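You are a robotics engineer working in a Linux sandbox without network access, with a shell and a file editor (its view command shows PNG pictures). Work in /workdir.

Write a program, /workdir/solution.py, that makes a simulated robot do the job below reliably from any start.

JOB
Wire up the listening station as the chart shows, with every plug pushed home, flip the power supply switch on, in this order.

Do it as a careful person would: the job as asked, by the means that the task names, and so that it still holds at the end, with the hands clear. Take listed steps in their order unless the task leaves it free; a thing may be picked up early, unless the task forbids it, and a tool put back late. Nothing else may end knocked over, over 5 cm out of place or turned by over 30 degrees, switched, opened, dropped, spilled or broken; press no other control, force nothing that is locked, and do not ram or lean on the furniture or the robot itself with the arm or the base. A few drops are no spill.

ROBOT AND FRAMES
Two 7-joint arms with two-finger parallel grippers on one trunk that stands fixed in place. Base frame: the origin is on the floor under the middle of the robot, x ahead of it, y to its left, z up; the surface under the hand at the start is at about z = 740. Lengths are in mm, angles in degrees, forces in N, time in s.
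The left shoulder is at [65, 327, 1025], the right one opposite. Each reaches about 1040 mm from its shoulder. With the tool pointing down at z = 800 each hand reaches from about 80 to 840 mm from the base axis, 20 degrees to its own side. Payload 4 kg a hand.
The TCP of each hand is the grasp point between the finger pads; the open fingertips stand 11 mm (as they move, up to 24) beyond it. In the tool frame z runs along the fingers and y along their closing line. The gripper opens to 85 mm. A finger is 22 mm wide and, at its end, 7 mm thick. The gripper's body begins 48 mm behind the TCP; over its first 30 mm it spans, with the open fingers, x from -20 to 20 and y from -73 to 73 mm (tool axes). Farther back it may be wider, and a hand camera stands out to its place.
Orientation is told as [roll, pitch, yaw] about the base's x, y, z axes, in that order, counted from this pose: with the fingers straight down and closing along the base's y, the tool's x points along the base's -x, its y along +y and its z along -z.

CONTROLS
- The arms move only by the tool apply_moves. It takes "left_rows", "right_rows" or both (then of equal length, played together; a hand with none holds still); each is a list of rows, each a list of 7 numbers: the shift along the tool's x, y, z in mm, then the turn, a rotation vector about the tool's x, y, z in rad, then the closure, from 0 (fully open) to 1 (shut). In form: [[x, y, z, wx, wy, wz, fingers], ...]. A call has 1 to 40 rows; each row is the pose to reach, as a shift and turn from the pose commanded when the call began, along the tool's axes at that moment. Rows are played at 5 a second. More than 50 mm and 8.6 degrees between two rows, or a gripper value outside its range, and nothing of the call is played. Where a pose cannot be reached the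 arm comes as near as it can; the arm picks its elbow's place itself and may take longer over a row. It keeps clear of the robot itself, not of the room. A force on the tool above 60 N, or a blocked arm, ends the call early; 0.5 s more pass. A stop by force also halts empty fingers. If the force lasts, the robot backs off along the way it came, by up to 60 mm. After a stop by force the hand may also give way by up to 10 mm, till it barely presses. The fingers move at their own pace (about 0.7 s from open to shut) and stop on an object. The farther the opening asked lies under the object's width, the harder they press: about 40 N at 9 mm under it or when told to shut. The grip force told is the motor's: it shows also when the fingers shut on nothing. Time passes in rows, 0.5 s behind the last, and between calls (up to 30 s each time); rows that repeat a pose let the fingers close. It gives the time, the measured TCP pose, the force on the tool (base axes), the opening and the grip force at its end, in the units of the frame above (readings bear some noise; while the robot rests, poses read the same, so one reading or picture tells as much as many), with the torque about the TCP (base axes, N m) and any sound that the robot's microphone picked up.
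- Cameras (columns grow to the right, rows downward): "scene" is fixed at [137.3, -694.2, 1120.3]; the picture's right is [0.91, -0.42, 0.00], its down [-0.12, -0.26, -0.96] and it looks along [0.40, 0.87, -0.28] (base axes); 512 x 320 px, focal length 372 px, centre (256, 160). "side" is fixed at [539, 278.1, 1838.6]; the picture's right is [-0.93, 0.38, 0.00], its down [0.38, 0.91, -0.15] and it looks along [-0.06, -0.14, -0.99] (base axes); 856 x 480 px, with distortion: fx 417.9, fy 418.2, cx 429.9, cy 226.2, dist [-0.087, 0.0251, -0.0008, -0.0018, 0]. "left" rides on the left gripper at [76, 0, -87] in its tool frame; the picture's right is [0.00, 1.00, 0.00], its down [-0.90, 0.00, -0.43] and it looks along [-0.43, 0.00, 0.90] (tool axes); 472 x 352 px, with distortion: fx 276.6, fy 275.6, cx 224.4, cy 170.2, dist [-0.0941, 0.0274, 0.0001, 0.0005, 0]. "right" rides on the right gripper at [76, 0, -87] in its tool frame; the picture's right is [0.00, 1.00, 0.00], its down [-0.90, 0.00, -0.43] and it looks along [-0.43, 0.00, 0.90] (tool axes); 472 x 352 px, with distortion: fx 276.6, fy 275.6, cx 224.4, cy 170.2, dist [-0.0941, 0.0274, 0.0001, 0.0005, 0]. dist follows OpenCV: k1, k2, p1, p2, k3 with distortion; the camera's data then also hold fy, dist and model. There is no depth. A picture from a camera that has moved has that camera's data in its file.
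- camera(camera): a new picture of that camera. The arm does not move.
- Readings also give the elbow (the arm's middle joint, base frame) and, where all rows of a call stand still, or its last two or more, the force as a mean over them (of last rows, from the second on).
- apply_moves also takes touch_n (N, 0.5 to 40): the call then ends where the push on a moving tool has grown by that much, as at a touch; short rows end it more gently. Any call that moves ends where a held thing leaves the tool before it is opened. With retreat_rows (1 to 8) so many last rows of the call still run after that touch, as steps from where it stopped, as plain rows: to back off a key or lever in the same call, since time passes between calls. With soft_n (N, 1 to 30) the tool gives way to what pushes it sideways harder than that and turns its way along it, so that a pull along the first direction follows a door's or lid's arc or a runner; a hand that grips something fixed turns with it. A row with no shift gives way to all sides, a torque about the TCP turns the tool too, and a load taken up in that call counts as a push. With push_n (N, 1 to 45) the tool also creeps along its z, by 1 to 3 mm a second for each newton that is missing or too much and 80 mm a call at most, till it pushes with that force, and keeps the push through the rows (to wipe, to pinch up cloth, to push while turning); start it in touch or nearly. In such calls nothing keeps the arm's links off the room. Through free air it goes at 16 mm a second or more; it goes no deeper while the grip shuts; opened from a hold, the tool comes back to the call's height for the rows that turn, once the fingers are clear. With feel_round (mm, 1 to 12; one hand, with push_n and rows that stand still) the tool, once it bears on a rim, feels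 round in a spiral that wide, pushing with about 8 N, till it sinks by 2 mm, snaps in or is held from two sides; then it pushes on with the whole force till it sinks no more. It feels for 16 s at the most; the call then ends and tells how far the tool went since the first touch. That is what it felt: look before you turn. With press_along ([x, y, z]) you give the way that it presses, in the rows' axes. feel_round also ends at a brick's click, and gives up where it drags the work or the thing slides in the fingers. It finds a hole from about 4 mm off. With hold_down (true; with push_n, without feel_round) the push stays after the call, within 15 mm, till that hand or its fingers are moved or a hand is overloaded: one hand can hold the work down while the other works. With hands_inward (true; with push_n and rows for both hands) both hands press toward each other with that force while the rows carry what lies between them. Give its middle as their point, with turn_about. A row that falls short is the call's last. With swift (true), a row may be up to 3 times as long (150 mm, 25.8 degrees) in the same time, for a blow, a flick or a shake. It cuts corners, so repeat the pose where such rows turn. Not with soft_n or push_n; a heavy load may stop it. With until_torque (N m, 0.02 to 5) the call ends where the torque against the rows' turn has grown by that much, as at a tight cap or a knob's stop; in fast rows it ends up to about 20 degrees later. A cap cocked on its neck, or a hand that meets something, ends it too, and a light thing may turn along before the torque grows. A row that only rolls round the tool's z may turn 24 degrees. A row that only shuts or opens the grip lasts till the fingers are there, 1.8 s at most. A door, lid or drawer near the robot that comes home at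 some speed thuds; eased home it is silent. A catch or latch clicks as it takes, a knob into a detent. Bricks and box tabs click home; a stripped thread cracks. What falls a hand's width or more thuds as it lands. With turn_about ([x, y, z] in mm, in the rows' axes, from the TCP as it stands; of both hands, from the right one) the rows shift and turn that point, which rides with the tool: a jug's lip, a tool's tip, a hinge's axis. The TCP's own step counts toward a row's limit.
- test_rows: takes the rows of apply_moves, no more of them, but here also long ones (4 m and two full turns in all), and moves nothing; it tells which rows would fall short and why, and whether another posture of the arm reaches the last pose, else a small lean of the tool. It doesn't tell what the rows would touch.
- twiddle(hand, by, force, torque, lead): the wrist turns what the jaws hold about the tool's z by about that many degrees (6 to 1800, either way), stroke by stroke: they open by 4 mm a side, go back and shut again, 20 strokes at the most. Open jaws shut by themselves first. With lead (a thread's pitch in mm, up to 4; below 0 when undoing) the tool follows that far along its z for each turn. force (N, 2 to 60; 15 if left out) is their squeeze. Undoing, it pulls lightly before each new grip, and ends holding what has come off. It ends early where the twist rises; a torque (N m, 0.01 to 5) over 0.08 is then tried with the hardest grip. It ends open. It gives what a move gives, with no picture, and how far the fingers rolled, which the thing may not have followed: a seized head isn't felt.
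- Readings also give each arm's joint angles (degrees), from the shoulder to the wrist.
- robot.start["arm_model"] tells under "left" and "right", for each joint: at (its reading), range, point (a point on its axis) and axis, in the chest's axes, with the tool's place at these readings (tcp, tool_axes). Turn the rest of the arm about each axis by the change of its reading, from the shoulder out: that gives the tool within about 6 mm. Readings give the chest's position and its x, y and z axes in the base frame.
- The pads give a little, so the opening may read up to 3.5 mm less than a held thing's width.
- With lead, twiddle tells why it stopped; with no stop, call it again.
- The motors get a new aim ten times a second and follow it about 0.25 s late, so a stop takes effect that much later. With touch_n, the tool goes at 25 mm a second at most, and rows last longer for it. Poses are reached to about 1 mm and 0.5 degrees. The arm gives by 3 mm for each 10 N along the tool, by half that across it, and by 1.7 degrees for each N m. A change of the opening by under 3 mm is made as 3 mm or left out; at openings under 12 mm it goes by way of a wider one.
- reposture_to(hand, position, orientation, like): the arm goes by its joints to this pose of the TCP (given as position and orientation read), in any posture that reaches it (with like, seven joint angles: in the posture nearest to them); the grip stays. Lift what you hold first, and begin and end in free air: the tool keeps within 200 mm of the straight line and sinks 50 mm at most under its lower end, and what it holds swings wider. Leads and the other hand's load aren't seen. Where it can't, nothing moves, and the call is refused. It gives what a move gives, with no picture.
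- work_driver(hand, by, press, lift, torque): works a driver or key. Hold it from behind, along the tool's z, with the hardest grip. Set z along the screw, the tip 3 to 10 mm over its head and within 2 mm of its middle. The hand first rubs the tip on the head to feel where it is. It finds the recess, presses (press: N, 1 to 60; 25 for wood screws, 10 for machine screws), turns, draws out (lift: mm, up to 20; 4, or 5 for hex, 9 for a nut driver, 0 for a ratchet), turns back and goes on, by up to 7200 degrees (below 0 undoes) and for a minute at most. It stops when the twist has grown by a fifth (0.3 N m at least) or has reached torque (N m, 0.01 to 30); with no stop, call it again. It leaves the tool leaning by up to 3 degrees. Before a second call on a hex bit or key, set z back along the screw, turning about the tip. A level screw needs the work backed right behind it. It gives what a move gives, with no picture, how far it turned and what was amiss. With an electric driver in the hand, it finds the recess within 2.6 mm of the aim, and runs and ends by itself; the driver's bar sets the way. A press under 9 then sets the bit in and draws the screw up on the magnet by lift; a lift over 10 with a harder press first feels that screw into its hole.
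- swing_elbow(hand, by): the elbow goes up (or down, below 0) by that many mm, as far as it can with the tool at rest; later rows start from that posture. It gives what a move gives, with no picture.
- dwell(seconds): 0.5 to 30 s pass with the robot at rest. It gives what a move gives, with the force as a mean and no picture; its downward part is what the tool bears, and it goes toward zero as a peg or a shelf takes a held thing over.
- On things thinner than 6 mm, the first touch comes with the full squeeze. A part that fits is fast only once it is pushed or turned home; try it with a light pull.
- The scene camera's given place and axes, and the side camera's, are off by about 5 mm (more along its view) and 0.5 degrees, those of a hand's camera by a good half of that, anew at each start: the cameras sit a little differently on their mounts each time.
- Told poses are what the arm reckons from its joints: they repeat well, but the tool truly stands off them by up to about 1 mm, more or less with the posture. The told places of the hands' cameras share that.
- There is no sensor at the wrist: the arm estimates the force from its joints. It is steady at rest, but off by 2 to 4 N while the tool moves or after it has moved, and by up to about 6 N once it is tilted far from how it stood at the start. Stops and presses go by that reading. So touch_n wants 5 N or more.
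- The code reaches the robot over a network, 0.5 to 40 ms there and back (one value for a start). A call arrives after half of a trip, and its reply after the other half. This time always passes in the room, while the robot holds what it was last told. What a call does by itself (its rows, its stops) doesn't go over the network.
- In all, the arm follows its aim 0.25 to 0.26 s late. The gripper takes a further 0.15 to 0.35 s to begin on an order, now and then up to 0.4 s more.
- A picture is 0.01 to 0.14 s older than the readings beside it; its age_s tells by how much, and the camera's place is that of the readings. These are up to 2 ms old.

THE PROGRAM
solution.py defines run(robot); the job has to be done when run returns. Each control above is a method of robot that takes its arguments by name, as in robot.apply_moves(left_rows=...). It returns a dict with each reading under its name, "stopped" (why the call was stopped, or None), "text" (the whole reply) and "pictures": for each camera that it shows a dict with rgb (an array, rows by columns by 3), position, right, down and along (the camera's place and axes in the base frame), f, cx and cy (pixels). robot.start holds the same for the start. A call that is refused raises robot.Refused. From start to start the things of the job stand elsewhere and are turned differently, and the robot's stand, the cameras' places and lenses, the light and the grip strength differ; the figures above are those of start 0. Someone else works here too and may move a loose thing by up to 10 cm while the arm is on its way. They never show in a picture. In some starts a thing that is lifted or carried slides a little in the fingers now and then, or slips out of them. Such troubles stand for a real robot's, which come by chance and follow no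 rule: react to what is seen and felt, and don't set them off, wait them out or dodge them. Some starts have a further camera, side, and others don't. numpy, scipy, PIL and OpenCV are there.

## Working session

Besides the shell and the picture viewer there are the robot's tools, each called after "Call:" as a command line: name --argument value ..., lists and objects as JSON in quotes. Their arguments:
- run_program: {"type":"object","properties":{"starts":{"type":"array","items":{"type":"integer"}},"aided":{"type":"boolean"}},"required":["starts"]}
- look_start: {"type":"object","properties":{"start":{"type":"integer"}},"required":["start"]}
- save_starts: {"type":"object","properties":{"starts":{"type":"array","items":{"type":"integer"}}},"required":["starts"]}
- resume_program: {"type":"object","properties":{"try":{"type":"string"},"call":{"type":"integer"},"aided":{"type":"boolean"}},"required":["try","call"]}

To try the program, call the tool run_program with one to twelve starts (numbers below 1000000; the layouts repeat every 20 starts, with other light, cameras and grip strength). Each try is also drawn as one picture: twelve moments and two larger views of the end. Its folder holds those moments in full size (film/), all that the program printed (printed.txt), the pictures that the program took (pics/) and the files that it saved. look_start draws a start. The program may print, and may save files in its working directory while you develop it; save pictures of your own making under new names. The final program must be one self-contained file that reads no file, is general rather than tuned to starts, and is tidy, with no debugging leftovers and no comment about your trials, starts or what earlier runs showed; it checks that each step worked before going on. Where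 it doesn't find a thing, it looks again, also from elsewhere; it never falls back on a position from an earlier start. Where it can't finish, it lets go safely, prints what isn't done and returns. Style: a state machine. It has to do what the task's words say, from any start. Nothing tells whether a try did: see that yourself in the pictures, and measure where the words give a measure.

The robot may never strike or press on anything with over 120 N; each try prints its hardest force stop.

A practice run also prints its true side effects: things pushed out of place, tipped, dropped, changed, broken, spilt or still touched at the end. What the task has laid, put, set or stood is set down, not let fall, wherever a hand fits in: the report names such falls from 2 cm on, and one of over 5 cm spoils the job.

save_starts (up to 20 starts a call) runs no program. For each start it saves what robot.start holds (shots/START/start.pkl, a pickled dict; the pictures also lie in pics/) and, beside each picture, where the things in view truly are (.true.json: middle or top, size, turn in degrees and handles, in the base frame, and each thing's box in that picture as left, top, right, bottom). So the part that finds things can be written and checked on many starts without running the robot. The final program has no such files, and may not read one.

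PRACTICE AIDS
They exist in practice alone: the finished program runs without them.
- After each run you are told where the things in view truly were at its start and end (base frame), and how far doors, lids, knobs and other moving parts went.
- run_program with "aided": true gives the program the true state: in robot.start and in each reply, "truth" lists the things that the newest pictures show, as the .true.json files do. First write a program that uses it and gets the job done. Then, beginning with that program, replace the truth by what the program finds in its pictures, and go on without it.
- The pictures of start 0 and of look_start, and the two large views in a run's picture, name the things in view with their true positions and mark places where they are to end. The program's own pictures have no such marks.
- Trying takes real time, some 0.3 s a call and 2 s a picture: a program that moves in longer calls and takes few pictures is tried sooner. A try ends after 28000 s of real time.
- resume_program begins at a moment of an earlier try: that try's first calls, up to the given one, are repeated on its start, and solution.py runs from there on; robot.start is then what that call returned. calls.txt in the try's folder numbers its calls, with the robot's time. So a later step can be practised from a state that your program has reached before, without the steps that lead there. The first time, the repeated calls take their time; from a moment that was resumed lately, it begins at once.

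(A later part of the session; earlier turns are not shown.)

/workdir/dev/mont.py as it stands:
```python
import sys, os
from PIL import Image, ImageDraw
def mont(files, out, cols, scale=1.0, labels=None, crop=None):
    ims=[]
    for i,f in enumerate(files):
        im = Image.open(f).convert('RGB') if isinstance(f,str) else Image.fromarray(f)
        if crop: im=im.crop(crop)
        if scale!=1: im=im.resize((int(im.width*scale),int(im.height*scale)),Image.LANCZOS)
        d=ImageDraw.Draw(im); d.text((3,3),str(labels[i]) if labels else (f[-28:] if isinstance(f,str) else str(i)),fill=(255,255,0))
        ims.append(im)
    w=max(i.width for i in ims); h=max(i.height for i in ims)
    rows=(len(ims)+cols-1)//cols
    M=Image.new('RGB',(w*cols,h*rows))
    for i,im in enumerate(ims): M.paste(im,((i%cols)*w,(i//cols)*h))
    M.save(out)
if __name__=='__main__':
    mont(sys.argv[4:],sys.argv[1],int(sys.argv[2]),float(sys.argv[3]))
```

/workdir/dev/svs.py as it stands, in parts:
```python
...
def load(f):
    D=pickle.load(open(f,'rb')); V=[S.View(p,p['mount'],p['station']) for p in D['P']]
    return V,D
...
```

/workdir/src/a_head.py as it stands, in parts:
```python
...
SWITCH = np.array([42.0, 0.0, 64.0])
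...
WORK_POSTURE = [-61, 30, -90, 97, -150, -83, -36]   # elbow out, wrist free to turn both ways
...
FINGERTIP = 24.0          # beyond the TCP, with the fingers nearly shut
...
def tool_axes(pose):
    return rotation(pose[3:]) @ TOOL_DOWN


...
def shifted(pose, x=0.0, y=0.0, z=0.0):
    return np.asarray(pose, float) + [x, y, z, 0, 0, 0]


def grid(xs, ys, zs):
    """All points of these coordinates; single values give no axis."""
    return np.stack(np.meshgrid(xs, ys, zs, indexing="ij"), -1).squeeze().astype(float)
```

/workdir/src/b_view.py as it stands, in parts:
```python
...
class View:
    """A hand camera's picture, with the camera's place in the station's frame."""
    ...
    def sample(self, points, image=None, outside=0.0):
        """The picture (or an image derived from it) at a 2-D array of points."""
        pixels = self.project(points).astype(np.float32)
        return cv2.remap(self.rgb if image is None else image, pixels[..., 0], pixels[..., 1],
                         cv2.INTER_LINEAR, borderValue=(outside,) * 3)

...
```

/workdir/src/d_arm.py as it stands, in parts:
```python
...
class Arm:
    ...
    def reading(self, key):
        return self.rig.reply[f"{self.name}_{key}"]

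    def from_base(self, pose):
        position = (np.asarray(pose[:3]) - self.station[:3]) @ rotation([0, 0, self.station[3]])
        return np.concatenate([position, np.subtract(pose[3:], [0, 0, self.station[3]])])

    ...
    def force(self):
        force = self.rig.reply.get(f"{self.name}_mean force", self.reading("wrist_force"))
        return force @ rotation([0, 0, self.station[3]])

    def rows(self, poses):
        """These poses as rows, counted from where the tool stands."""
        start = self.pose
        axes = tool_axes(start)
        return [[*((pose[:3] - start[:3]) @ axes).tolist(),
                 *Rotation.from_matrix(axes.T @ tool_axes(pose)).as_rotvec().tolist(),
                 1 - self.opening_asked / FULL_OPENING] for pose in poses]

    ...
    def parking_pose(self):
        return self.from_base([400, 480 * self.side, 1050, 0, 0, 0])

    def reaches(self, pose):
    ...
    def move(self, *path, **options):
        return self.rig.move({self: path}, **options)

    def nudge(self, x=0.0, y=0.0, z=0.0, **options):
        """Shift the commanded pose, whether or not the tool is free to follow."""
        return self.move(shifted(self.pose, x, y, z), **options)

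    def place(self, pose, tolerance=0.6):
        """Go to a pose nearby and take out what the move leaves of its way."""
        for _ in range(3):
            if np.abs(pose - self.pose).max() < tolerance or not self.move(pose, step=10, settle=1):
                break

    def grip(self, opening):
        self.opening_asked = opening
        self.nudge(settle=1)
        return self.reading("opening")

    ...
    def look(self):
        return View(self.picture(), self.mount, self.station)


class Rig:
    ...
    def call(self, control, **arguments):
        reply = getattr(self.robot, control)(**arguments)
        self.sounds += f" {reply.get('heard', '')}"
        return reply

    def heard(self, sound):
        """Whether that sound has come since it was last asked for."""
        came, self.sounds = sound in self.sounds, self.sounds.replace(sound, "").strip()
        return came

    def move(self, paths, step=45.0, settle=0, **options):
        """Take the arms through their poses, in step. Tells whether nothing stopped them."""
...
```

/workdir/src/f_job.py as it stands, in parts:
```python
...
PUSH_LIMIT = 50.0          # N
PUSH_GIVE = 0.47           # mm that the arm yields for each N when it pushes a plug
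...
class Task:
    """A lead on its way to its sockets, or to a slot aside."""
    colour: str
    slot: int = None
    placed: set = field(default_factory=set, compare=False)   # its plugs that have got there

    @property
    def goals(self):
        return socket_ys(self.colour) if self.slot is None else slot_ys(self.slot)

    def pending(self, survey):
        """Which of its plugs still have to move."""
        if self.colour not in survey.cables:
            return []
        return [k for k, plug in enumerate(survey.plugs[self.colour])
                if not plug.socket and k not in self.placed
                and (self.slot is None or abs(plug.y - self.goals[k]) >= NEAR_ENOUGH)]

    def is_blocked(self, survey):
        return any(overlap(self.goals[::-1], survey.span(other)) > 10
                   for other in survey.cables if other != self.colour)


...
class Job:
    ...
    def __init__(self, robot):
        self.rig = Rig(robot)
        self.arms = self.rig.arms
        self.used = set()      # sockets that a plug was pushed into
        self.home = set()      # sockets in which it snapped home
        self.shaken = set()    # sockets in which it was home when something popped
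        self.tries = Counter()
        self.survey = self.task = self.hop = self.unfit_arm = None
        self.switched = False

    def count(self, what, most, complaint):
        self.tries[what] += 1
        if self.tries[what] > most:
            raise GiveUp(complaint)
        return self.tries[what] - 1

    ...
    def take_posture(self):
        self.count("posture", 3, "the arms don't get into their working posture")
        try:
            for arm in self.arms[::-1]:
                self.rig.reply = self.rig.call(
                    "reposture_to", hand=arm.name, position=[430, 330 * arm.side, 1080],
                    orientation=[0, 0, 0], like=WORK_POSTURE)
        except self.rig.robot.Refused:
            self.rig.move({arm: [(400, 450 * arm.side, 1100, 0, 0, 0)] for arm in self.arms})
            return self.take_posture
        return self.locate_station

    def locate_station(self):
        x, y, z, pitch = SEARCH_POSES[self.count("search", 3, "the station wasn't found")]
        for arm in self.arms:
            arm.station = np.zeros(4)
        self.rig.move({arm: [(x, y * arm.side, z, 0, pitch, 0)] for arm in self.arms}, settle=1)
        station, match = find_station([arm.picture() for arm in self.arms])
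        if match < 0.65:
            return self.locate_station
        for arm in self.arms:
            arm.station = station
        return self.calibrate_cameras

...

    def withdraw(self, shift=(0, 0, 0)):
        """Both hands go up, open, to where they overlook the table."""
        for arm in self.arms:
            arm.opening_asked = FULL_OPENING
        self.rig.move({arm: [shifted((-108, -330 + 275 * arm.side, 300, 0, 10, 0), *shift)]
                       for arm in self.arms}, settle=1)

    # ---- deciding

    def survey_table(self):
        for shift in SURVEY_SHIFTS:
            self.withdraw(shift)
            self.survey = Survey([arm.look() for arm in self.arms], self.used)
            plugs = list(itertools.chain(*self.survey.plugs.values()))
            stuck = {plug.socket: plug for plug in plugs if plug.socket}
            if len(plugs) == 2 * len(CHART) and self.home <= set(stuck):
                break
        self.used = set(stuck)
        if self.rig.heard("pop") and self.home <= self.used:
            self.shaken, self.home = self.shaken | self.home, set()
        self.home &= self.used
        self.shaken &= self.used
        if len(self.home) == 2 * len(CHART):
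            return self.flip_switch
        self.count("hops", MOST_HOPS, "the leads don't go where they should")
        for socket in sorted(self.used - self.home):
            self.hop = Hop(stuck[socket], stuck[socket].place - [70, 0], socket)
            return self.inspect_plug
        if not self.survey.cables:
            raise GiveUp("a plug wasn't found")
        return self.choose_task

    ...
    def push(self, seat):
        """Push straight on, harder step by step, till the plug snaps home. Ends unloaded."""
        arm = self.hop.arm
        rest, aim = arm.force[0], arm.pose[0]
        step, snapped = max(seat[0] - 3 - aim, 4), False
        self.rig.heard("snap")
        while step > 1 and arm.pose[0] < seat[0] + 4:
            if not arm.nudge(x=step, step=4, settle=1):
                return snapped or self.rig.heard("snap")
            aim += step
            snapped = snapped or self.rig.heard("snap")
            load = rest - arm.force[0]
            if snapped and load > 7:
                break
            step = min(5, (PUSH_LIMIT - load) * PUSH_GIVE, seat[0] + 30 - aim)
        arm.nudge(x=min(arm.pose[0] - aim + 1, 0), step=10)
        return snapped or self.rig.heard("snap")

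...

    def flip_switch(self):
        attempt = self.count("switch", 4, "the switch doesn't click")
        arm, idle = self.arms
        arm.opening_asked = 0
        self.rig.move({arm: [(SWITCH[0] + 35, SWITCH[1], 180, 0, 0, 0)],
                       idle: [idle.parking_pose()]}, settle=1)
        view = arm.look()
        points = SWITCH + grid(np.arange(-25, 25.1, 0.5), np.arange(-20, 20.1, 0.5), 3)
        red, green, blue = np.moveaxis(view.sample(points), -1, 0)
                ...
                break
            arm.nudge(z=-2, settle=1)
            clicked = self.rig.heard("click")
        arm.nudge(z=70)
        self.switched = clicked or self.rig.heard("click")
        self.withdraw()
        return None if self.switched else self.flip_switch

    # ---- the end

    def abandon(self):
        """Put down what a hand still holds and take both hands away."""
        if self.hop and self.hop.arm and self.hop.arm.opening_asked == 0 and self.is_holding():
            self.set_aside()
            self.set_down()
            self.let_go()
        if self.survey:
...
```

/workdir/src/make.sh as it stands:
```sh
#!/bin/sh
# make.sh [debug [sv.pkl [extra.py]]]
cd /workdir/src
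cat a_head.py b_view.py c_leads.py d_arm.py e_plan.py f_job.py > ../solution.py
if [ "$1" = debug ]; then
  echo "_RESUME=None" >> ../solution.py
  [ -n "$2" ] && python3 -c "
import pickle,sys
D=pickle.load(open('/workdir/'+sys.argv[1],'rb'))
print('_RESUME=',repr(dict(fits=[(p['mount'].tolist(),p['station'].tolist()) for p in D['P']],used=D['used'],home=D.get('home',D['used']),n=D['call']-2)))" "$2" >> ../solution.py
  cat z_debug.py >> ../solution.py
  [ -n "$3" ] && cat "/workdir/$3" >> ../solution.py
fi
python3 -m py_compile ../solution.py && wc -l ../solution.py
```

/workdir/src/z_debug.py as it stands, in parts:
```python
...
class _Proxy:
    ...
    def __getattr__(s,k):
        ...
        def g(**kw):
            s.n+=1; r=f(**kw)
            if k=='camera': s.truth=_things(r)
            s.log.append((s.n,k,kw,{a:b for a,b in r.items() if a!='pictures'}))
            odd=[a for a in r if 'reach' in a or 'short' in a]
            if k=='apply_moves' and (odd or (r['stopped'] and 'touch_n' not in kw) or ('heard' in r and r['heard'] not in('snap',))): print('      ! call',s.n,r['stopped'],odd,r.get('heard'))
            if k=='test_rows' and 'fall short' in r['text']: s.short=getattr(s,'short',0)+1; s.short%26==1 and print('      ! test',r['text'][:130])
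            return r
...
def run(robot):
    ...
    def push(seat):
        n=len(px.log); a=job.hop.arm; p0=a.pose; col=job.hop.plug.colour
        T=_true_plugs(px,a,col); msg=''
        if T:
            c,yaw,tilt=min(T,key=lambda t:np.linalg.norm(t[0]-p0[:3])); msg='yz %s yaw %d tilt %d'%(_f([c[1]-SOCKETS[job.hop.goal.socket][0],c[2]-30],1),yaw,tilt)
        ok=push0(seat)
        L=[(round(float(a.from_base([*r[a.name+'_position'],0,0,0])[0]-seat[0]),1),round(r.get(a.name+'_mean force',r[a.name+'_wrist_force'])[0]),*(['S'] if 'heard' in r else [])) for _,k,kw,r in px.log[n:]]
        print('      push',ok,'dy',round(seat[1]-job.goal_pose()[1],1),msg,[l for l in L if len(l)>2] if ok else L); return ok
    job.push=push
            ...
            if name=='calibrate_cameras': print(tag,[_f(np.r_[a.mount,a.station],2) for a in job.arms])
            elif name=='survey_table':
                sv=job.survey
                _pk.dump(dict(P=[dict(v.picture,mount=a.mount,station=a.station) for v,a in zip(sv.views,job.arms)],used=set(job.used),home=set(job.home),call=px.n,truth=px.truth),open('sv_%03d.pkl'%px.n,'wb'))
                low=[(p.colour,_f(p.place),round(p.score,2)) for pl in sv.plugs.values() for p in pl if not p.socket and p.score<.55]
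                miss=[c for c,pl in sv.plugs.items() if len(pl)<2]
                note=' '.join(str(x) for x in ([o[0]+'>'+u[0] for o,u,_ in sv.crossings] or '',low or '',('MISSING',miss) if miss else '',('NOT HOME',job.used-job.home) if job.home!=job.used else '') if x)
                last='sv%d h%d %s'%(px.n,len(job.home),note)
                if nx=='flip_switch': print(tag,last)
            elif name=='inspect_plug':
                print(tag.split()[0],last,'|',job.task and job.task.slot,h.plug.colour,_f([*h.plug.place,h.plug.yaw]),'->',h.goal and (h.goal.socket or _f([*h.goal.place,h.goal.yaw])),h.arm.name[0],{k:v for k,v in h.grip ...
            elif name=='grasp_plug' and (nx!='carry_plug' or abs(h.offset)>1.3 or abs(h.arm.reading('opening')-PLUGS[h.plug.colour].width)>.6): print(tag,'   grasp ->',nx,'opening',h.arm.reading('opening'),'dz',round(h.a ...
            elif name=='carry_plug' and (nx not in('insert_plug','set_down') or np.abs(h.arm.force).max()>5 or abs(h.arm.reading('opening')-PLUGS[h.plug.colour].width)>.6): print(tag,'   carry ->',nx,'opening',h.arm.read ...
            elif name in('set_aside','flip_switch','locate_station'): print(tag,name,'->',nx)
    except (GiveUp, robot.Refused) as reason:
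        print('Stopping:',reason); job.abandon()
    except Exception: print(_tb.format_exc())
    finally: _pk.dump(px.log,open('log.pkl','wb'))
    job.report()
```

Call:
resume_program --try "012_start5" --call 509 --aided true

```text
start 5: the program ran to its end; ended at 683 s after 54 calls; force stops 0; side effects: none; picture: runs/013_start5/film.png
truly, at the start (base frame, mm): yellow lead middle [420.0, 135.0, 744.0]; yellow plug middle [508.0, 209.0, 746.0], turned -67.0 degrees; yellow plug middle [535.0, 146.0, 746.0], turned -68.0 degrees; red lead middle [336.0, -192.0, 742.0]; red plug middle [451.0, -205.0, 746.0], turned -113.0 degrees; red plug middle [424.0, -267.0, 746.0], turned -113.0 degrees; grey lead middle [378.0, 240.0, 743.0]; grey plug middle [461.0, 320.0, 745.0], turned -63.0 degrees; grey plug middle [491.0, 259.0, 746.0], turned -63.0 degrees; blue lead middle [368.0, -412.0, 743.0]; blue plug middle [473.0, -360.0, 746.0], turned -81.0 degrees; blue plug middle [484.0, -428.0, 746.0], turned -81.0 degrees; white lead middle [365.0, -2.0, 742.0]; white plug middle [473.0, 44.0, 745.0], turned -84.0 degrees; white plug middle [480.0, -24.0, 745.0], turned -84.0 degrees; power supply switch middle [622.0, 285.0, 804.0], turned to -12.0 degrees (shut -12.0, open 12.0)
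truly, at the end (base frame, mm): yellow lead middle [456.0, 234.0, 754.0]; yellow plug middle [566.0, 311.0, 770.0], turned -90.0 degrees; yellow plug middle [565.0, 156.0, 771.0], turned -90.0 degrees; red lead middle [466.0, 139.0, 754.0]; red plug middle [565.0, 259.0, 770.0], turned -90.0 degrees; red plug middle [565.0, 16.0, 770.0], turned -91.0 degrees; grey lead middle [457.0, 35.0, 752.0]; grey plug middle [565.0, 100.0, 770.0], turned -90.0 degrees; grey plug middle [565.0, -26.0, 770.0], turned -90.0 degrees; blue lead middle [457.0, -147.0, 752.0]; blue plug middle [567.0, -70.0, 770.0], turned -90.0 degrees; blue plug middle [568.0, -230.0, 770.0], turned -90.0 degrees; white lead middle [463.0, -268.0, 753.0]; white plug middle [567.0, -152.0, 770.0], turned -90.0 degrees; white plug middle [568.0, -380.0, 770.0], turned -90.0 degrees; power supply switch middle [623.0, 285.0, 804.0], turned to 12.0 degrees (shut -12.0, open 12.0)
truly, parts that move: power supply switch turns from -12 (shut) to 12 (open) degrees: -12 at the start, -12 to 12 on the way, 12 at the end
off [{'name': 'power supply switch', 'centre': [622.0, 285.0, 804.0], 'handles': [[622.0, 285.0, 808.0]], 'moves': 'turns', 'axis': [0.0, 1.0, 0.0], 'pivot': [623.0, 285.0, 802.0], 'now': -12.0, 'shut_open': [-12.0, 12.0]}]
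start [54.6, 0.2, 98.7, -0.1, -14.9, 0.0] [2.4, 0.7, -0.7]
0 [54.8, 0.3, 97.8] [2.2, -0.3, -1.1] 
1 [54.9, 0.1, 96.2] [1.7, -1.1, 1.2] 
2 [54.9, 0.1, 96.2] [1.1, -0.7, 3.8] 
3 [54.9, 0.1, 96.1] [0.5, -0.5, 5.4] 
4 [55.0, 0.1, 96.1] [-0.1, -0.4, 7.0] 
      ! call 524 None [] click
5 [55.5, 0.2, 92.7] [3.8, -0.2, 5.0] click
6 [55.5, 0.2, 92.7] [3.5, 0.5, 7.1] 
7 [55.5, 0.2, 92.7] [3.1, 0.6, 8.6] 
8 [55.5, 0.2, 92.7] [2.0, 1.0, 11.9] 
9 [55.4, 0.2, 92.6] [1.5, 1.1, 13.5] 
10 [55.4, 0.1, 92.6] [0.4, 1.4, 16.8] 
11 [55.4, 0.1, 92.6] [-0.0, 1.5, 18.4] 
12 [55.4, 0.1, 92.6] [-1.1, 1.8, 21.6] 
13 [55.4, 0.1, 92.6] [-1.5, 1.9, 23.3] 
14 [55.4, 0.1, 92.6] [-2.0, 2.1, 24.8] 
15 [55.3, 0.1, 92.6] [-1.8, 1.4, 27.6] 
up 
start [54.3, 0.5, 98.8, -0.1, -14.9, 0.0] [1.3, 0.1, -1.7]
0 [54.3, 0.2, 97.6] [1.7, -0.2, -0.6] 
1 [54.4, 0.4, 95.6] [2.8, -1.0, 0.3] 
2 [54.3, 0.2, 94.6] [2.4, -0.3, -0.2] 
3 [54.2, 0.1, 93.6] [1.8, -1.3, 1.2] 
4 [54.4, 0.2, 93.1] [1.4, -0.5, 3.4] 
5 [54.4, 0.2, 93.1] [0.4, -0.2, 7.0] 
6 [54.4, 0.2, 93.1] [-0.1, -0.1, 8.5] 
7 [54.4, 0.2, 93.1] [-0.5, 0.1, 10.2] 
8 [54.4, 0.1, 93.1] [-0.2, 0.9, 13.0] 
9 [54.7, 0.3, 92.9] [-2.0, 0.5, 15.0] 
10 [54.6, 0.3, 92.9] [-0.1, 0.4, 17.5] 
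11 [54.6, 0.3, 92.9] [-0.6, 0.5, 19.2] 
12 [54.6, 0.3, 92.9] [-1.6, 0.9, 22.4] 
13 [54.6, 0.3, 92.9] [-2.1, 1.0, 24.0] 
14 [54.5, 0.3, 92.9] [-3.1, 1.4, 27.4] 
15 [54.5, 0.3, 92.9] [-3.6, 1.6, 29.0] 
up 
on [{'name': 'power supply switch', 'centre': [623.0, 285.0, 804.0], 'handles': [[624.0, 285.0, 808.0]], 'moves': 'turns', 'axis': [0.0, 1.0, 0.0], 'pivot': [623.0, 285.0, 802.0], 'now': 12.0, 'shut_open': [-12.0, 12.0]}]
```

```bash
cd /workdir; cat > dev/t6.py <<'EOF'
from svs import *
ims=[]
for t in ('off','on'):
  for i in range(3):
    p=pickle.load(open(f'runs/013_start5/sw_{t}{i}.pkl','rb')); v=S.View(p,p['mount'],p['station'])
    G=S.SWITCH+S.grid(np.arange(30,-30,-.25),np.arange(25,-25,-.25),3)
    im=v.sample(G).clip(0,255).astype(np.uint8); ims.append(im)
    r,g,b=np.moveaxis(im.astype(float),-1,0); m=r>1.5*np.maximum(g,b); print(t,i,v.position.round(),np.percentile(G[m],[1,99],axis=0)[:,:2].T.tolist())
mont(ims,'dev/m.png',6,1)
EOF
python3 dev/t6.py
```

```text
off 0 [ -0.  -1. 265.] [[26.5, 58.25], [-11.25, 10.5]]
off 1 [-84.  -2. 170.] [[23.25, 62.75], [-10.75, 10.25]]
off 2 [-30.  -1. 178.] [[25.25, 59.5], [-11.0, 10.0]]
on 0 [  1.  -2. 266.] [[27.75, 58.5], [-11.0, 10.5]]
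on 1 [-84.  -2. 169.] [[25.0, 56.0], [-10.75, 10.0]]
on 2 [-30.  -1. 177.] [[27.0, 57.0], [-11.0, 9.75]]
```

View /workdir/dev/m.png

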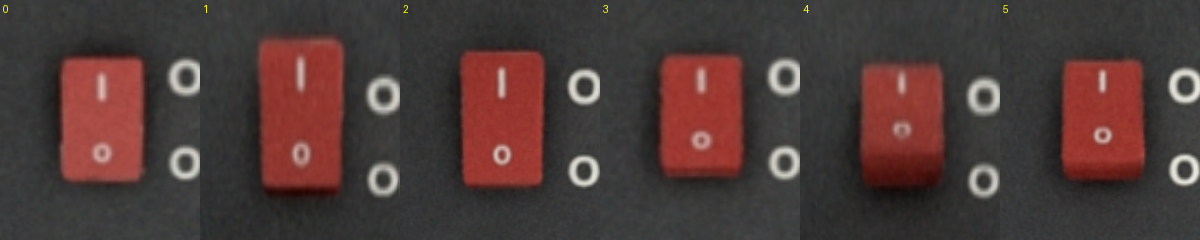

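```bash
cd /workdir; cat > dev/t7.py <<'EOF'
import pickle,sys,numpy as np
for d,h,a,b in (('012_start5','right',270,316),('012_start15','left',205,263)):
    L=pickle.load(open(f'runs/{d}/log.pkl','rb')); print(d)
    for n,k,kw,r in L:
        if a<=n<=b and k=='apply_moves' and h+'_rows' in kw:
            print(' ',n,np.round(r[h+'_position']).astype(int).tolist(),np.round(r[h+'_orientation']).astype(int).tolist(),np.round(r[h+'_joint angles']).astype(int).tolist(),[x for x in r if 'reach' in x])
D=pickle.load(open('shots/0/start.pkl','rb'))
for h in ('left','right'): print([j['range'] for j in D['arm_model'][h]['joints']] if 'joints' in D['arm_model'][h] else D['arm_model'][h])
for d in ('012_start5','012_start15','012_start12','011_start0'):
    L=pickle.load(open(f'runs/{d}/log.pkl','rb'))
    for h in ('left','right'):
        J=np.array([r[h+'_joint angles'] for n,k,kw,r in L[2:] if k=='apply_moves']); print(d,h,J.min(0).round().astype(int).tolist(),J.max(0).round().astype(int).tolist())
EOF
python3 dev/t7.py | cut -c1-200;  grep -v '! test' runs/012_start15/printed.txt | head -24 | cut -c1-170
```

```text
012_start5
  270 [472, -321, 1040] [0, 10, 0] [45, 44, 90, 82, -38, 103, -140] []
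  273 [546, -178, 890] [0, 5, 0] [53, 61, 81, 83, -58, 91, -154] []
  276 [506, -179, 788] [0, -15, -2] [69, 65, 80, 118, -82, 59, -134] []
  277 [504, -178, 768] [0, -15, -2] [68, 67, 78, 118, -86, 59, -132] []
  278 [504, -178, 768] [0, -15, -2] [68, 67, 78, 118, -86, 59, -132] []
  279 [473, 61, 779] [0, -15, 0] [89, 82, 92, 94, -84, 77, -175] []
  280 [473, 61, 768] [0, -15, 0] [89, 83, 91, 94, -85, 76, -174] []
  281 [473, 61, 768] [0, -15, 0] [89, 83, 91, 94, -84, 76, -174] []
  282 [452, 61, 868] [0, -15, 0] [91, 79, 104, 93, -79, 88, -175] []
  283 [472, -320, 1040] [0, 10, 0] [45, 47, 94, 82, -41, 105, -137] []
  286 [532, -254, 896] [0, 5, -47] [45, 80, 113, 92, -78, 117, -175] ['right hand out of reach, approached as far as the arm can']
  314 [473, -321, 1040] [0, 10, 0] [45, 45, 91, 82, -39, 104, -139] []
012_start15
  212 [372, 182, 1038] [0, 10, 0] [76, 47, 106, 96, -40, 106, -150] []
  215 [401, 479, 1049] [0, 0, 0] [36, 31, 95, 97, -31, 87, -118] []
  230 [371, 182, 1039] [0, 10, 0] [76, 47, 106, 96, -40, 106, -150] []
  233 [406, 58, 902] [0, 6, 24] [76, 79, 114, 99, -74, 118, -175] ['left hand out of reach, approached as far as the arm can']
  261 [371, 180, 1039] [0, 10, 0] [76, 49, 108, 96, -41, 108, -148] []
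{'at': [119.18, -26.08, 87.86, 81.84, 26.37, 98.22, 152.45], 'range': [[-175.0, 175.0], [-126.0, 126.0], [-175.0, 175.0], [2.0, 145.0], [-175.0, 175.0], [-117.0, 117.0], [-175.0, 175.0]], 'point': [[6
{'at': [44.36, 18.27, -0.65, 73.63, 0.35, 88.05, 135.07], 'range': [[-175.0, 175.0], [-126.0, 126.0], [-175.0, 175.0], [2.0, 145.0], [-175.0, 175.0], [-117.0, 117.0], [-175.0, 175.0]], 'point': [[60.0
012_start5 left [-78, 15, -93, 59, -167, -99, -128] [33, 68, -12, 129, -89, -20, 10]
012_start5 right [-55, 20, -92, 62, -151, -74, -175] [91, 83, 113, 136, -24, 117, -42]
012_start15 left [-56, 21, -93, 79, -151, -73, -176] [98, 85, 114, 144, -23, 118, -42]
012_start15 right [-97, 12, -108, 59, -176, -102, -162] [65, 87, 47, 145, -72, 16, 16]
012_start12 left [-78, 20, -98, 14, -152, -108, -132] [28, 74, -31, 122, -92, -35, 5]
012_start12 right [-78, 13, -97, 46, -171, -108, -122] [23, 68, -16, 116, -101, -22, 15]
011_start0 left [-78, 20, -96, 41, -154, -107, -133] [26, 74, -30, 120, -89, -24, -5]
011_start0 right [-78, 14, -100, 36, -169, -104, -113] [30, 65, -14, 118, -96, -15, 12]
  30s #5 locate_station -> calibrate_cameras
  48s #23 [[1.88, 0.74, -6.37, -0.01, -0.29, -0.05, 479.51, 236.1, 738.91, -0.02], [-1.63, 0.49, -1.84, 0.2, 0.15, -0.16, 479.16, 235.13, 739.93, -0.02]]
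55s sv26 h0  | 190 grey [-87, 81, 16] -> [-68, 218, 0] l  
72s sv39 h0  | 190 grey [-66, 19, -17] -> [-68, 154, 0] l  
89s sv52 h0  | None yellow [-92, -92, 24] -> supply out A l  
      push True dy -0.8 yz [-0.3, 2.1] yaw 0 tilt 90 [(-0.1, -16, 'S')]
110s sv72 h1  | None yellow [-62, -145, -13] -> screen power l  
      push True dy -0.2 yz [-0.6, 2.1] yaw 0 tilt 90 [(-0.0, -14, 'S')]
131s sv92 h2  | -850 blue [-107, -680, 29] -> [-68, -886, 0] r  
148s sv105 h2  | -850 blue [-138, -623, 51] -> [-68, -814, 0] r  
      ! call 119 None ['left hand out of reach, approached as far as the arm can'] None
165s sv118 h2  | -660 white [-108, -322, 1] -> [-100, -556, 0] l  survey_table
171s sv149 h2  | -660 white [-109, -322, -1] -> [-100, -556, 0] r {'tilt': 0} 
189s sv162 h2 ['w>r', 'w>r'] | -660 white [-111, -260, 60] -> [-60, -491, 0] r  
206s sv175 h2 ['w>r'] | -660 white [-98, -555, -29] -> [-68, -696, 0] r  
223s sv188 h2 ['w>r'] | -660 white [-60, -492, 12] -> [-68, -624, 0] r  
240s sv201 h2  | None red [-93, -444, -23] -> [-100, -207, 0] r  
260s sv214 h2  | None red [-118, -504, -54] -> computer power r  
      push True dy 0.2 yz [-0.3, 0.1] yaw 0 tilt 90 [(0.6, -11, 'S')]
      ! call 233 None ['left hand out of reach, approached as far as the arm can'] None
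282s sv232 h3  | None red [-100, -209, 27] -> supply out B l  survey_table
289s sv263 h3  | None red [-99, -208, 27] -> supply out B r  
      push True dy 0.8 yz [0.1, 0.1] yaw 1 tilt 90 [(-1.4, -12, 'S')]
314s sv282 h4  | None grey [-68, 154, 7] -> [-76, -80, 0] l  
```

```bash
cd /workdir; cat > dev/t7.py <<'EOF'
import pickle,sys,numpy as np
for d,h in (('012_start5','right'),('012_start15','left'),('012_start15','right')):
    L=pickle.load(open(f'runs/{d}/log.pkl','rb')); print(d,h)
    M=[(n,k,kw,r) for n,k,kw,r in L if k in('apply_moves','reposture_to')]
    for i,(n,k,kw,r) in enumerate(M):
        if i<12 and (d,h)!=('012_start15','right') or (i>2 and np.sign(r[h+'_joint angles'][5])!=np.sign(M[i-1][3][h+'_joint angles'][5])):
            print(' ',n,k[:3],round(r['time']),np.round(r[h+'_position']).astype(int).tolist(),np.round(r[h+'_orientation']).astype(int).tolist(),np.round(r[h+'_joint angles']).astype(int).tolist(),[x for x in r if 'reach' in x])
EOF
python3 dev/t7.py | cut -c1-200; ls dev; cat dev/pm.py | head -60
```

```text
012_start5 right
  1 rep 11 [430, -330, 1080] [0, 0, 0] [-55, 29, -86, 90, -151, -88, -32] []
  2 rep 24 [430, -330, 1080] [0, 0, 0] [-55, 29, -86, 90, -151, -88, -32] []
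  3 app 25 [430, -250, 1080] [0, -12, 0] [-55, 20, -92, 99, -151, -74, -42] []
  6 app 28 [513, -257, 870] [0, 0, 0] [-27, 48, -62, 98, -134, -64, -49] []
  9 app 30 [511, -258, 851] [25, -20, 0] [-52, 52, -67, 120, -121, -24, -45] []
  12 app 33 [513, -218, 835] [0, -25, -35] [25, 32, -5, 115, -127, -32, -110] []
  15 app 35 [527, -259, 810] [0, -25, 0] [31, 34, 27, 126, -100, 10, -93] []
  18 app 37 [512, -298, 835] [0, -25, 35] [16, 31, 32, 125, -79, 34, -66] []
  21 app 40 [512, -258, 850] [-25, -20, 0] [76, 67, 87, 114, -57, 49, -156] []
  24 app 43 [473, -321, 1039] [0, 10, 0] [44, 41, 83, 82, -34, 99, -144] []
  27 app 46 [400, -480, 1050] [0, 0, 0] [36, 26, 89, 97, -27, 84, -124] []
  30 app 48 [400, -480, 1050] [0, 0, 0] [36, 27, 89, 97, -27, 84, -124] []
012_start15 left
  1 rep 16 [442, 129, 1130] [0, 0, 0] [7, 19, -31, 71, 10, 93, 144] []
  2 rep 29 [430, 330, 1080] [0, 0, 0] [-55, 29, -86, 90, -151, -88, -32] []
  3 app 30 [430, 250, 1080] [0, -12, 0] [-56, 21, -93, 99, -151, -73, -42] []
  6 app 33 [410, 105, 870] [0, 0, 0] [-5, 42, -60, 106, -137, -58, -73] []
  9 app 35 [410, 105, 850] [25, -20, 0] [28, 43, -40, 106, -122, -72, -105] []
  12 app 39 [410, 144, 835] [0, -25, -35] [-11, 32, -47, 137, -72, -20, -95] []
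  15 app 41 [425, 105, 810] [0, -25, 0] [11, 41, -46, 128, -89, -46, -127] []
  18 app 43 [410, 66, 835] [0, -25, 35] [25, 43, -45, 110, -115, -63, -142] []
  21 app 48 [410, 105, 850] [-25, -20, 0] [-20, 37, -56, 136, -60, -16, -135] []
  24 app 52 [372, 182, 1040] [0, 10, 0] [74, 24, 75, 95, -23, 89, -175] []
  27 app 55 [426, 328, 889] [0, 5, 18] [47, 42, 76, 112, -43, 69, -151] []
  30 app 57 [386, 315, 786] [0, -15, 16] [56, 48, 72, 144, -94, 41, -106] []
012_start15 right
  15 app 41 [425, -305, 810] [0, -25, 0] [12, 27, 8, 145, -176, 16, -10] []
  18 app 43 [409, -345, 835] [0, -25, 35] [-56, 31, -47, 138, -137, -4, 9] []
  377 app 425 [403, -386, 788] [0, -15, -15] [0, 29, 10, 139, -132, 4, -56] []
  380 app 431 [431, -201, 792] [0, -15, 0] [25, 30, 2, 130, -137, -7, -66] []
  397 app 448 [406, -451, 767] [0, -15, -45] [0, 34, 18, 135, -122, 2, -90] []
  399 app 453 [431, -430, 792] [0, -15, 0] [-39, 33, -26, 131, -113, -10, -48] []
ba.py
base.py
cam.py
edge.py
kin.py
m.png
m_right_a.png
m_scene_a.png
m_scene_b.png
m_side_a.png
mont.py
naive.py
old_solution.py
orth.py
pm.py
src_v1
svs.py
t1.py
t2.py
t3.py
t4.py
t5.py
t6.py
t7.py
tplan.py
tsurvey.py
x_switch.py
import pickle,sys,glob,os
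sys.path.insert(0,'/workdir/dev')
from mont import mont
cols=int(sys.argv[1]); sc=float(sys.argv[2]); fs=sys.argv[3:]
mont([pickle.load(open(f,'rb'))['rgb'][::-1,::-1].copy() for f in fs],'/workdir/dev/m.png',cols,sc,labels=[f.split('/')[-2][-7:]+' '+os.path.basename(f)[:-4] for f in fs])
```

```bash
cd /workdir; cat > dev/t8.py <<'EOF'
import pickle,sys,numpy as np
for d in sys.argv[1:]:
    L=pickle.load(open(f'runs/{d}/log.pkl','rb')); print(d)
    for i,(n,k,kw,r) in enumerate(L):
        if r.get('heard')=='snap':
            h='left' if 'left_rows' in kw else 'right'
            print(' ',n,h[0],[(round(q[h+'_position'][0],1),round(q.get(h+'_mean force',q[h+'_wrist_force'])[0]),*(['S'] if q is r else [])) for _,kk,_,q in L[i-2:i+4] if kk=='apply_moves' and q[h+'_position'][2]<800])
EOF
python3 dev/t8.py 012_start15 012_start5| cut -c1-200
```

```text
012_start15
  66 l [(451.4, -6), (455.4, -10), (457.2, -16, 'S'), (457.0, -2), (457.8, -2)]
  86 l [(451.0, -6), (453.0, -12), (457.2, -14, 'S'), (457.0, -4), (458.1, -1)]
  226 r [(451.4, -6), (453.5, -10), (457.4, -11, 'S'), (457.3, -2), (458.3, 0)]
  276 r [(450.1, -5), (451.8, -9), (455.5, -12, 'S'), (455.3, -2), (456.6, 0)]
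  349 r [(449.4, -9), (451.3, -13), (456.1, -14, 'S'), (456.4, -3), (457.2, 0)]
  367 l [(450.4, -10), (452.2, -15), (456.2, -18, 'S'), (457.1, -1), (457.1, -1)]
  386 r [(451.8, -15), (453.0, -21), (457.8, -20, 'S'), (457.5, -2), (458.8, -1)]
  405 r [(451.0, -13), (452.5, -20), (456.4, -22, 'S'), (456.1, -2), (457.4, 0)]
  452 r [(452.3, -12), (455.9, -15), (457.8, -20, 'S'), (457.7, -4), (458.9, -1)]
  470 r [(450.9, -5), (452.8, -10), (457.4, -10, 'S'), (457.9, -1), (458.0, -1)]
012_start5
  247 l [(551.3, -6), (553.5, -12), (558.0, -12, 'S'), (557.8, -2), (558.9, -1)]
  266 l [(551.2, -7), (552.9, -12), (557.5, -14, 'S'), (557.3, -1), (557.9, 1)]
  341 l [(552.4, -5), (554.5, -10), (558.6, -13, 'S'), (558.4, -3), (559.2, -1)]
  362 l [(553.0, -5), (555.2, -10), (559.6, -10, 'S'), (559.5, -3), (559.5, 1)]
  381 r [(553.9, -14), (557.0, -16), (559.2, -22, 'S'), (558.9, -2), (559.9, -1)]
  399 r [(552.5, -9), (554.5, -14), (558.7, -18, 'S'), (558.5, -6), (558.5, 0)]
  434 r [(551.9, -9), (553.0, -16), (558.2, -18, 'S'), (558.0, -6), (558.8, -3)]
  452 r [(552.5, -8), (553.8, -13), (557.9, -17, 'S'), (557.7, -3), (558.4, -1)]
  483 l [(552.6, -5), (554.3, -12), (559.3, -13, 'S'), (559.1, -4), (559.1, 0)]
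  505 l [(554.0, -12), (555.2, -21), (558.5, -22, 'S'), (558.2, -2), (558.2, 1)]
```

```bash
cd /workdir; python3 - <<'EOF'
s=open('/workdir/src/d_arm.py').read()
s=s.replace('''        return self.from_base([400, 480 * self.side, 1050, 0, 0, 0])
''','''        return self.from_base([400, 480 * self.side, 1080, 0, 0, 0])
''')
s=s.replace('''    def grip(self, opening):''','''    def take_posture(self, x, y):
        """Get into the working posture at that place. Tells whether that could be done."""
        try:
            self.rig.reply = self.rig.call("reposture_to", hand=self.name, like=WORK_POSTURE,
                                           position=[x, y * self.side, 1080], orientation=[0, 0, 0])
        except self.rig.robot.Refused:
            return False
        return not self.is_flipped

    def grip(self, opening):''')
s=s.replace('''    def rows(self, poses):''','''    @property
    def is_flipped(self):
        """Whether the wrist has turned over, which leaves it little room to turn."""
        return self.reading("joint angles")[5] * WORK_POSTURE[5] < 0

    def rows(self, poses):''')
open('/workdir/src/d_arm.py','w').write(s)
s=open('/workdir/src/f_job.py').read()
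a=s.index('        try:\n            for arm in self.arms[::-1]:'); b=s.index('    def locate_station')
s=s[:a]+'''        if all(arm.take_posture(430, 330) for arm in self.arms[::-1]):
            return self.locate_station
        self.rig.move({arm: [arm.parking_pose()] for arm in self.arms})
        return self.take_posture

'''+s[b:]
a=s.index('        self.rig.move({arm: [shifted((-108'); b=s.index('    # ---- deciding')
s=s[:a]+'''        paths = {arm: [shifted((-108, -330 + 275 * arm.side, 300, 0, 10, 0), *shift)]
                 for arm in self.arms}
        self.rig.move(paths, settle=1)
        for arm in self.arms:
            if arm.is_flipped:
                arm.move(arm.parking_pose())
                arm.take_posture(400, 480)
                self.rig.move(paths, settle=1)

'''+s[b:]
a=s.index('        while step > 1 and arm.pose[0]'); b=s.index('        arm.nudge(x=min(arm.pose[0] - aim')
s=s[:a]+'''        while step > 1 and arm.pose[0] < seat[0] + 5:
            before = arm.pose[0]
            if not arm.nudge(x=step, step=4, settle=1):
                return snapped or self.rig.heard("snap")
            aim += step
            snapped = snapped or self.rig.heard("snap")
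            load = rest - arm.force[0]
            if snapped and load > 15 and arm.pose[0] < before + 0.6:
                break
            step = min(5, (PUSH_LIMIT - load) * PUSH_GIVE, seat[0] + 30 - aim)
'''+s[b:]
s=s.replace('"""Push straight on, harder step by step, till the plug snaps home. Ends unloaded."""','"""Push on, harder step by step, till the plug has snapped and goes no deeper."""')
a=s.index('    def flip_switch('); b=s.index('    # ---- the end')
s=s[:a]+'''    def inspect_switch(self):
        """Seen at a slant from the front, the rocker looks a fifth shorter once it is on."""
        attempt = self.count("switch", 7, "the switch doesn't go on")
        arm, idle = self.arms
        arm.opening_asked = 0
        self.rig.move({arm: [shifted((-20, 0, 61, 0, -25, 0), *SWITCH)], idle: [idle.parking_pose()]},
                      settle=1)
        xs, ys = np.arange(-30, 30, 0.25), np.arange(-20, 20, 0.25)
        red, green, blue = np.moveaxis(arm.look().sample(SWITCH + grid(xs, ys, 3)), -1, 0)
        rocker = red > 1.5 * np.maximum(green, blue)
        xs, ys = xs[rocker.sum(1) > 40], ys[rocker.sum(0) > 60]
        if len(xs) < 90 or len(ys) < 50:
            self.withdraw()
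            return self.calibrate_cameras
        if self.press_point is not None and len(xs) * 0.25 < 36:
            self.switched = True
            self.withdraw()
            return None
        self.press_point = SWITCH + [xs.mean() + (7.5, 9.5, 6)[attempt % 3], ys.mean(), 0]
        return self.press_switch

    def press_switch(self):
        """Press the rocker's far end with the edge of the shut fingers till it bottoms."""
        arm = self.arms[0]
        pose = shifted((0, 0, 10, 0, -15, 0), *self.press_point)
        pose = shifted(pose, *(tool_axes(pose) @ [-11, 0, -FINGERTIP]))
        arm.move(shifted(pose, z=20), pose, step=15)
        arm.place(pose)
        rest, touched = arm.force[2], -np.inf
        for _ in range(20):
            if not arm.nudge(z=-2, settle=1):
                break
            load = arm.force[2] - rest
            if load > 3:
                touched = max(touched, arm.pose[2])
            if load > (12 if arm.pose[2] < touched - 2.5 else PUSH_LIMIT - 6):
                break
        arm.nudge(z=45)
        return self.inspect_switch

'''+s[b:]
s=s.replace("return self.flip_switch","return self.inspect_switch").replace("self.unfit_arm = None\n        self.switched","self.unfit_arm = self.press_point = None\n        self.switched")
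open('/workdir/src/f_job.py','w').write(s)
s=open('/workdir/src/z_debug.py').read()
s=s.replace("if nx=='flip_switch'","if nx=='inspect_switch'").replace("'set_aside','flip_switch',","'set_aside','inspect_switch','press_switch',")
s=s.replace("            if k=='test_rows' and","            if k=='reposture_to' and s.n>2: print('      ! reposture',s.n,kw['hand'],r['stopped'])\n            if k=='test_rows' and")
s=s.replace("[l for l in L if len(l)>2] if ok else L","[l for l in L if len(l)>2]+L[-2:-1] if ok else L")
open('/workdir/src/z_debug.py','w').write(s)
EOF
grep -n "press_point" src/f_job.py; src/make.sh debug
```

```text
66:        self.survey = self.task = self.hop = self.unfit_arm = self.press_point = None
395:        if self.press_point is not None and len(xs) * 0.25 < 36:
399:        self.press_point = SWITCH + [xs.mean() + (7.5, 9.5, 6)[attempt % 3], ys.mean(), 0]
405:        pose = shifted((0, 0, 10, 0, -15, 0), *self.press_point)
1356 ../solution.py
```

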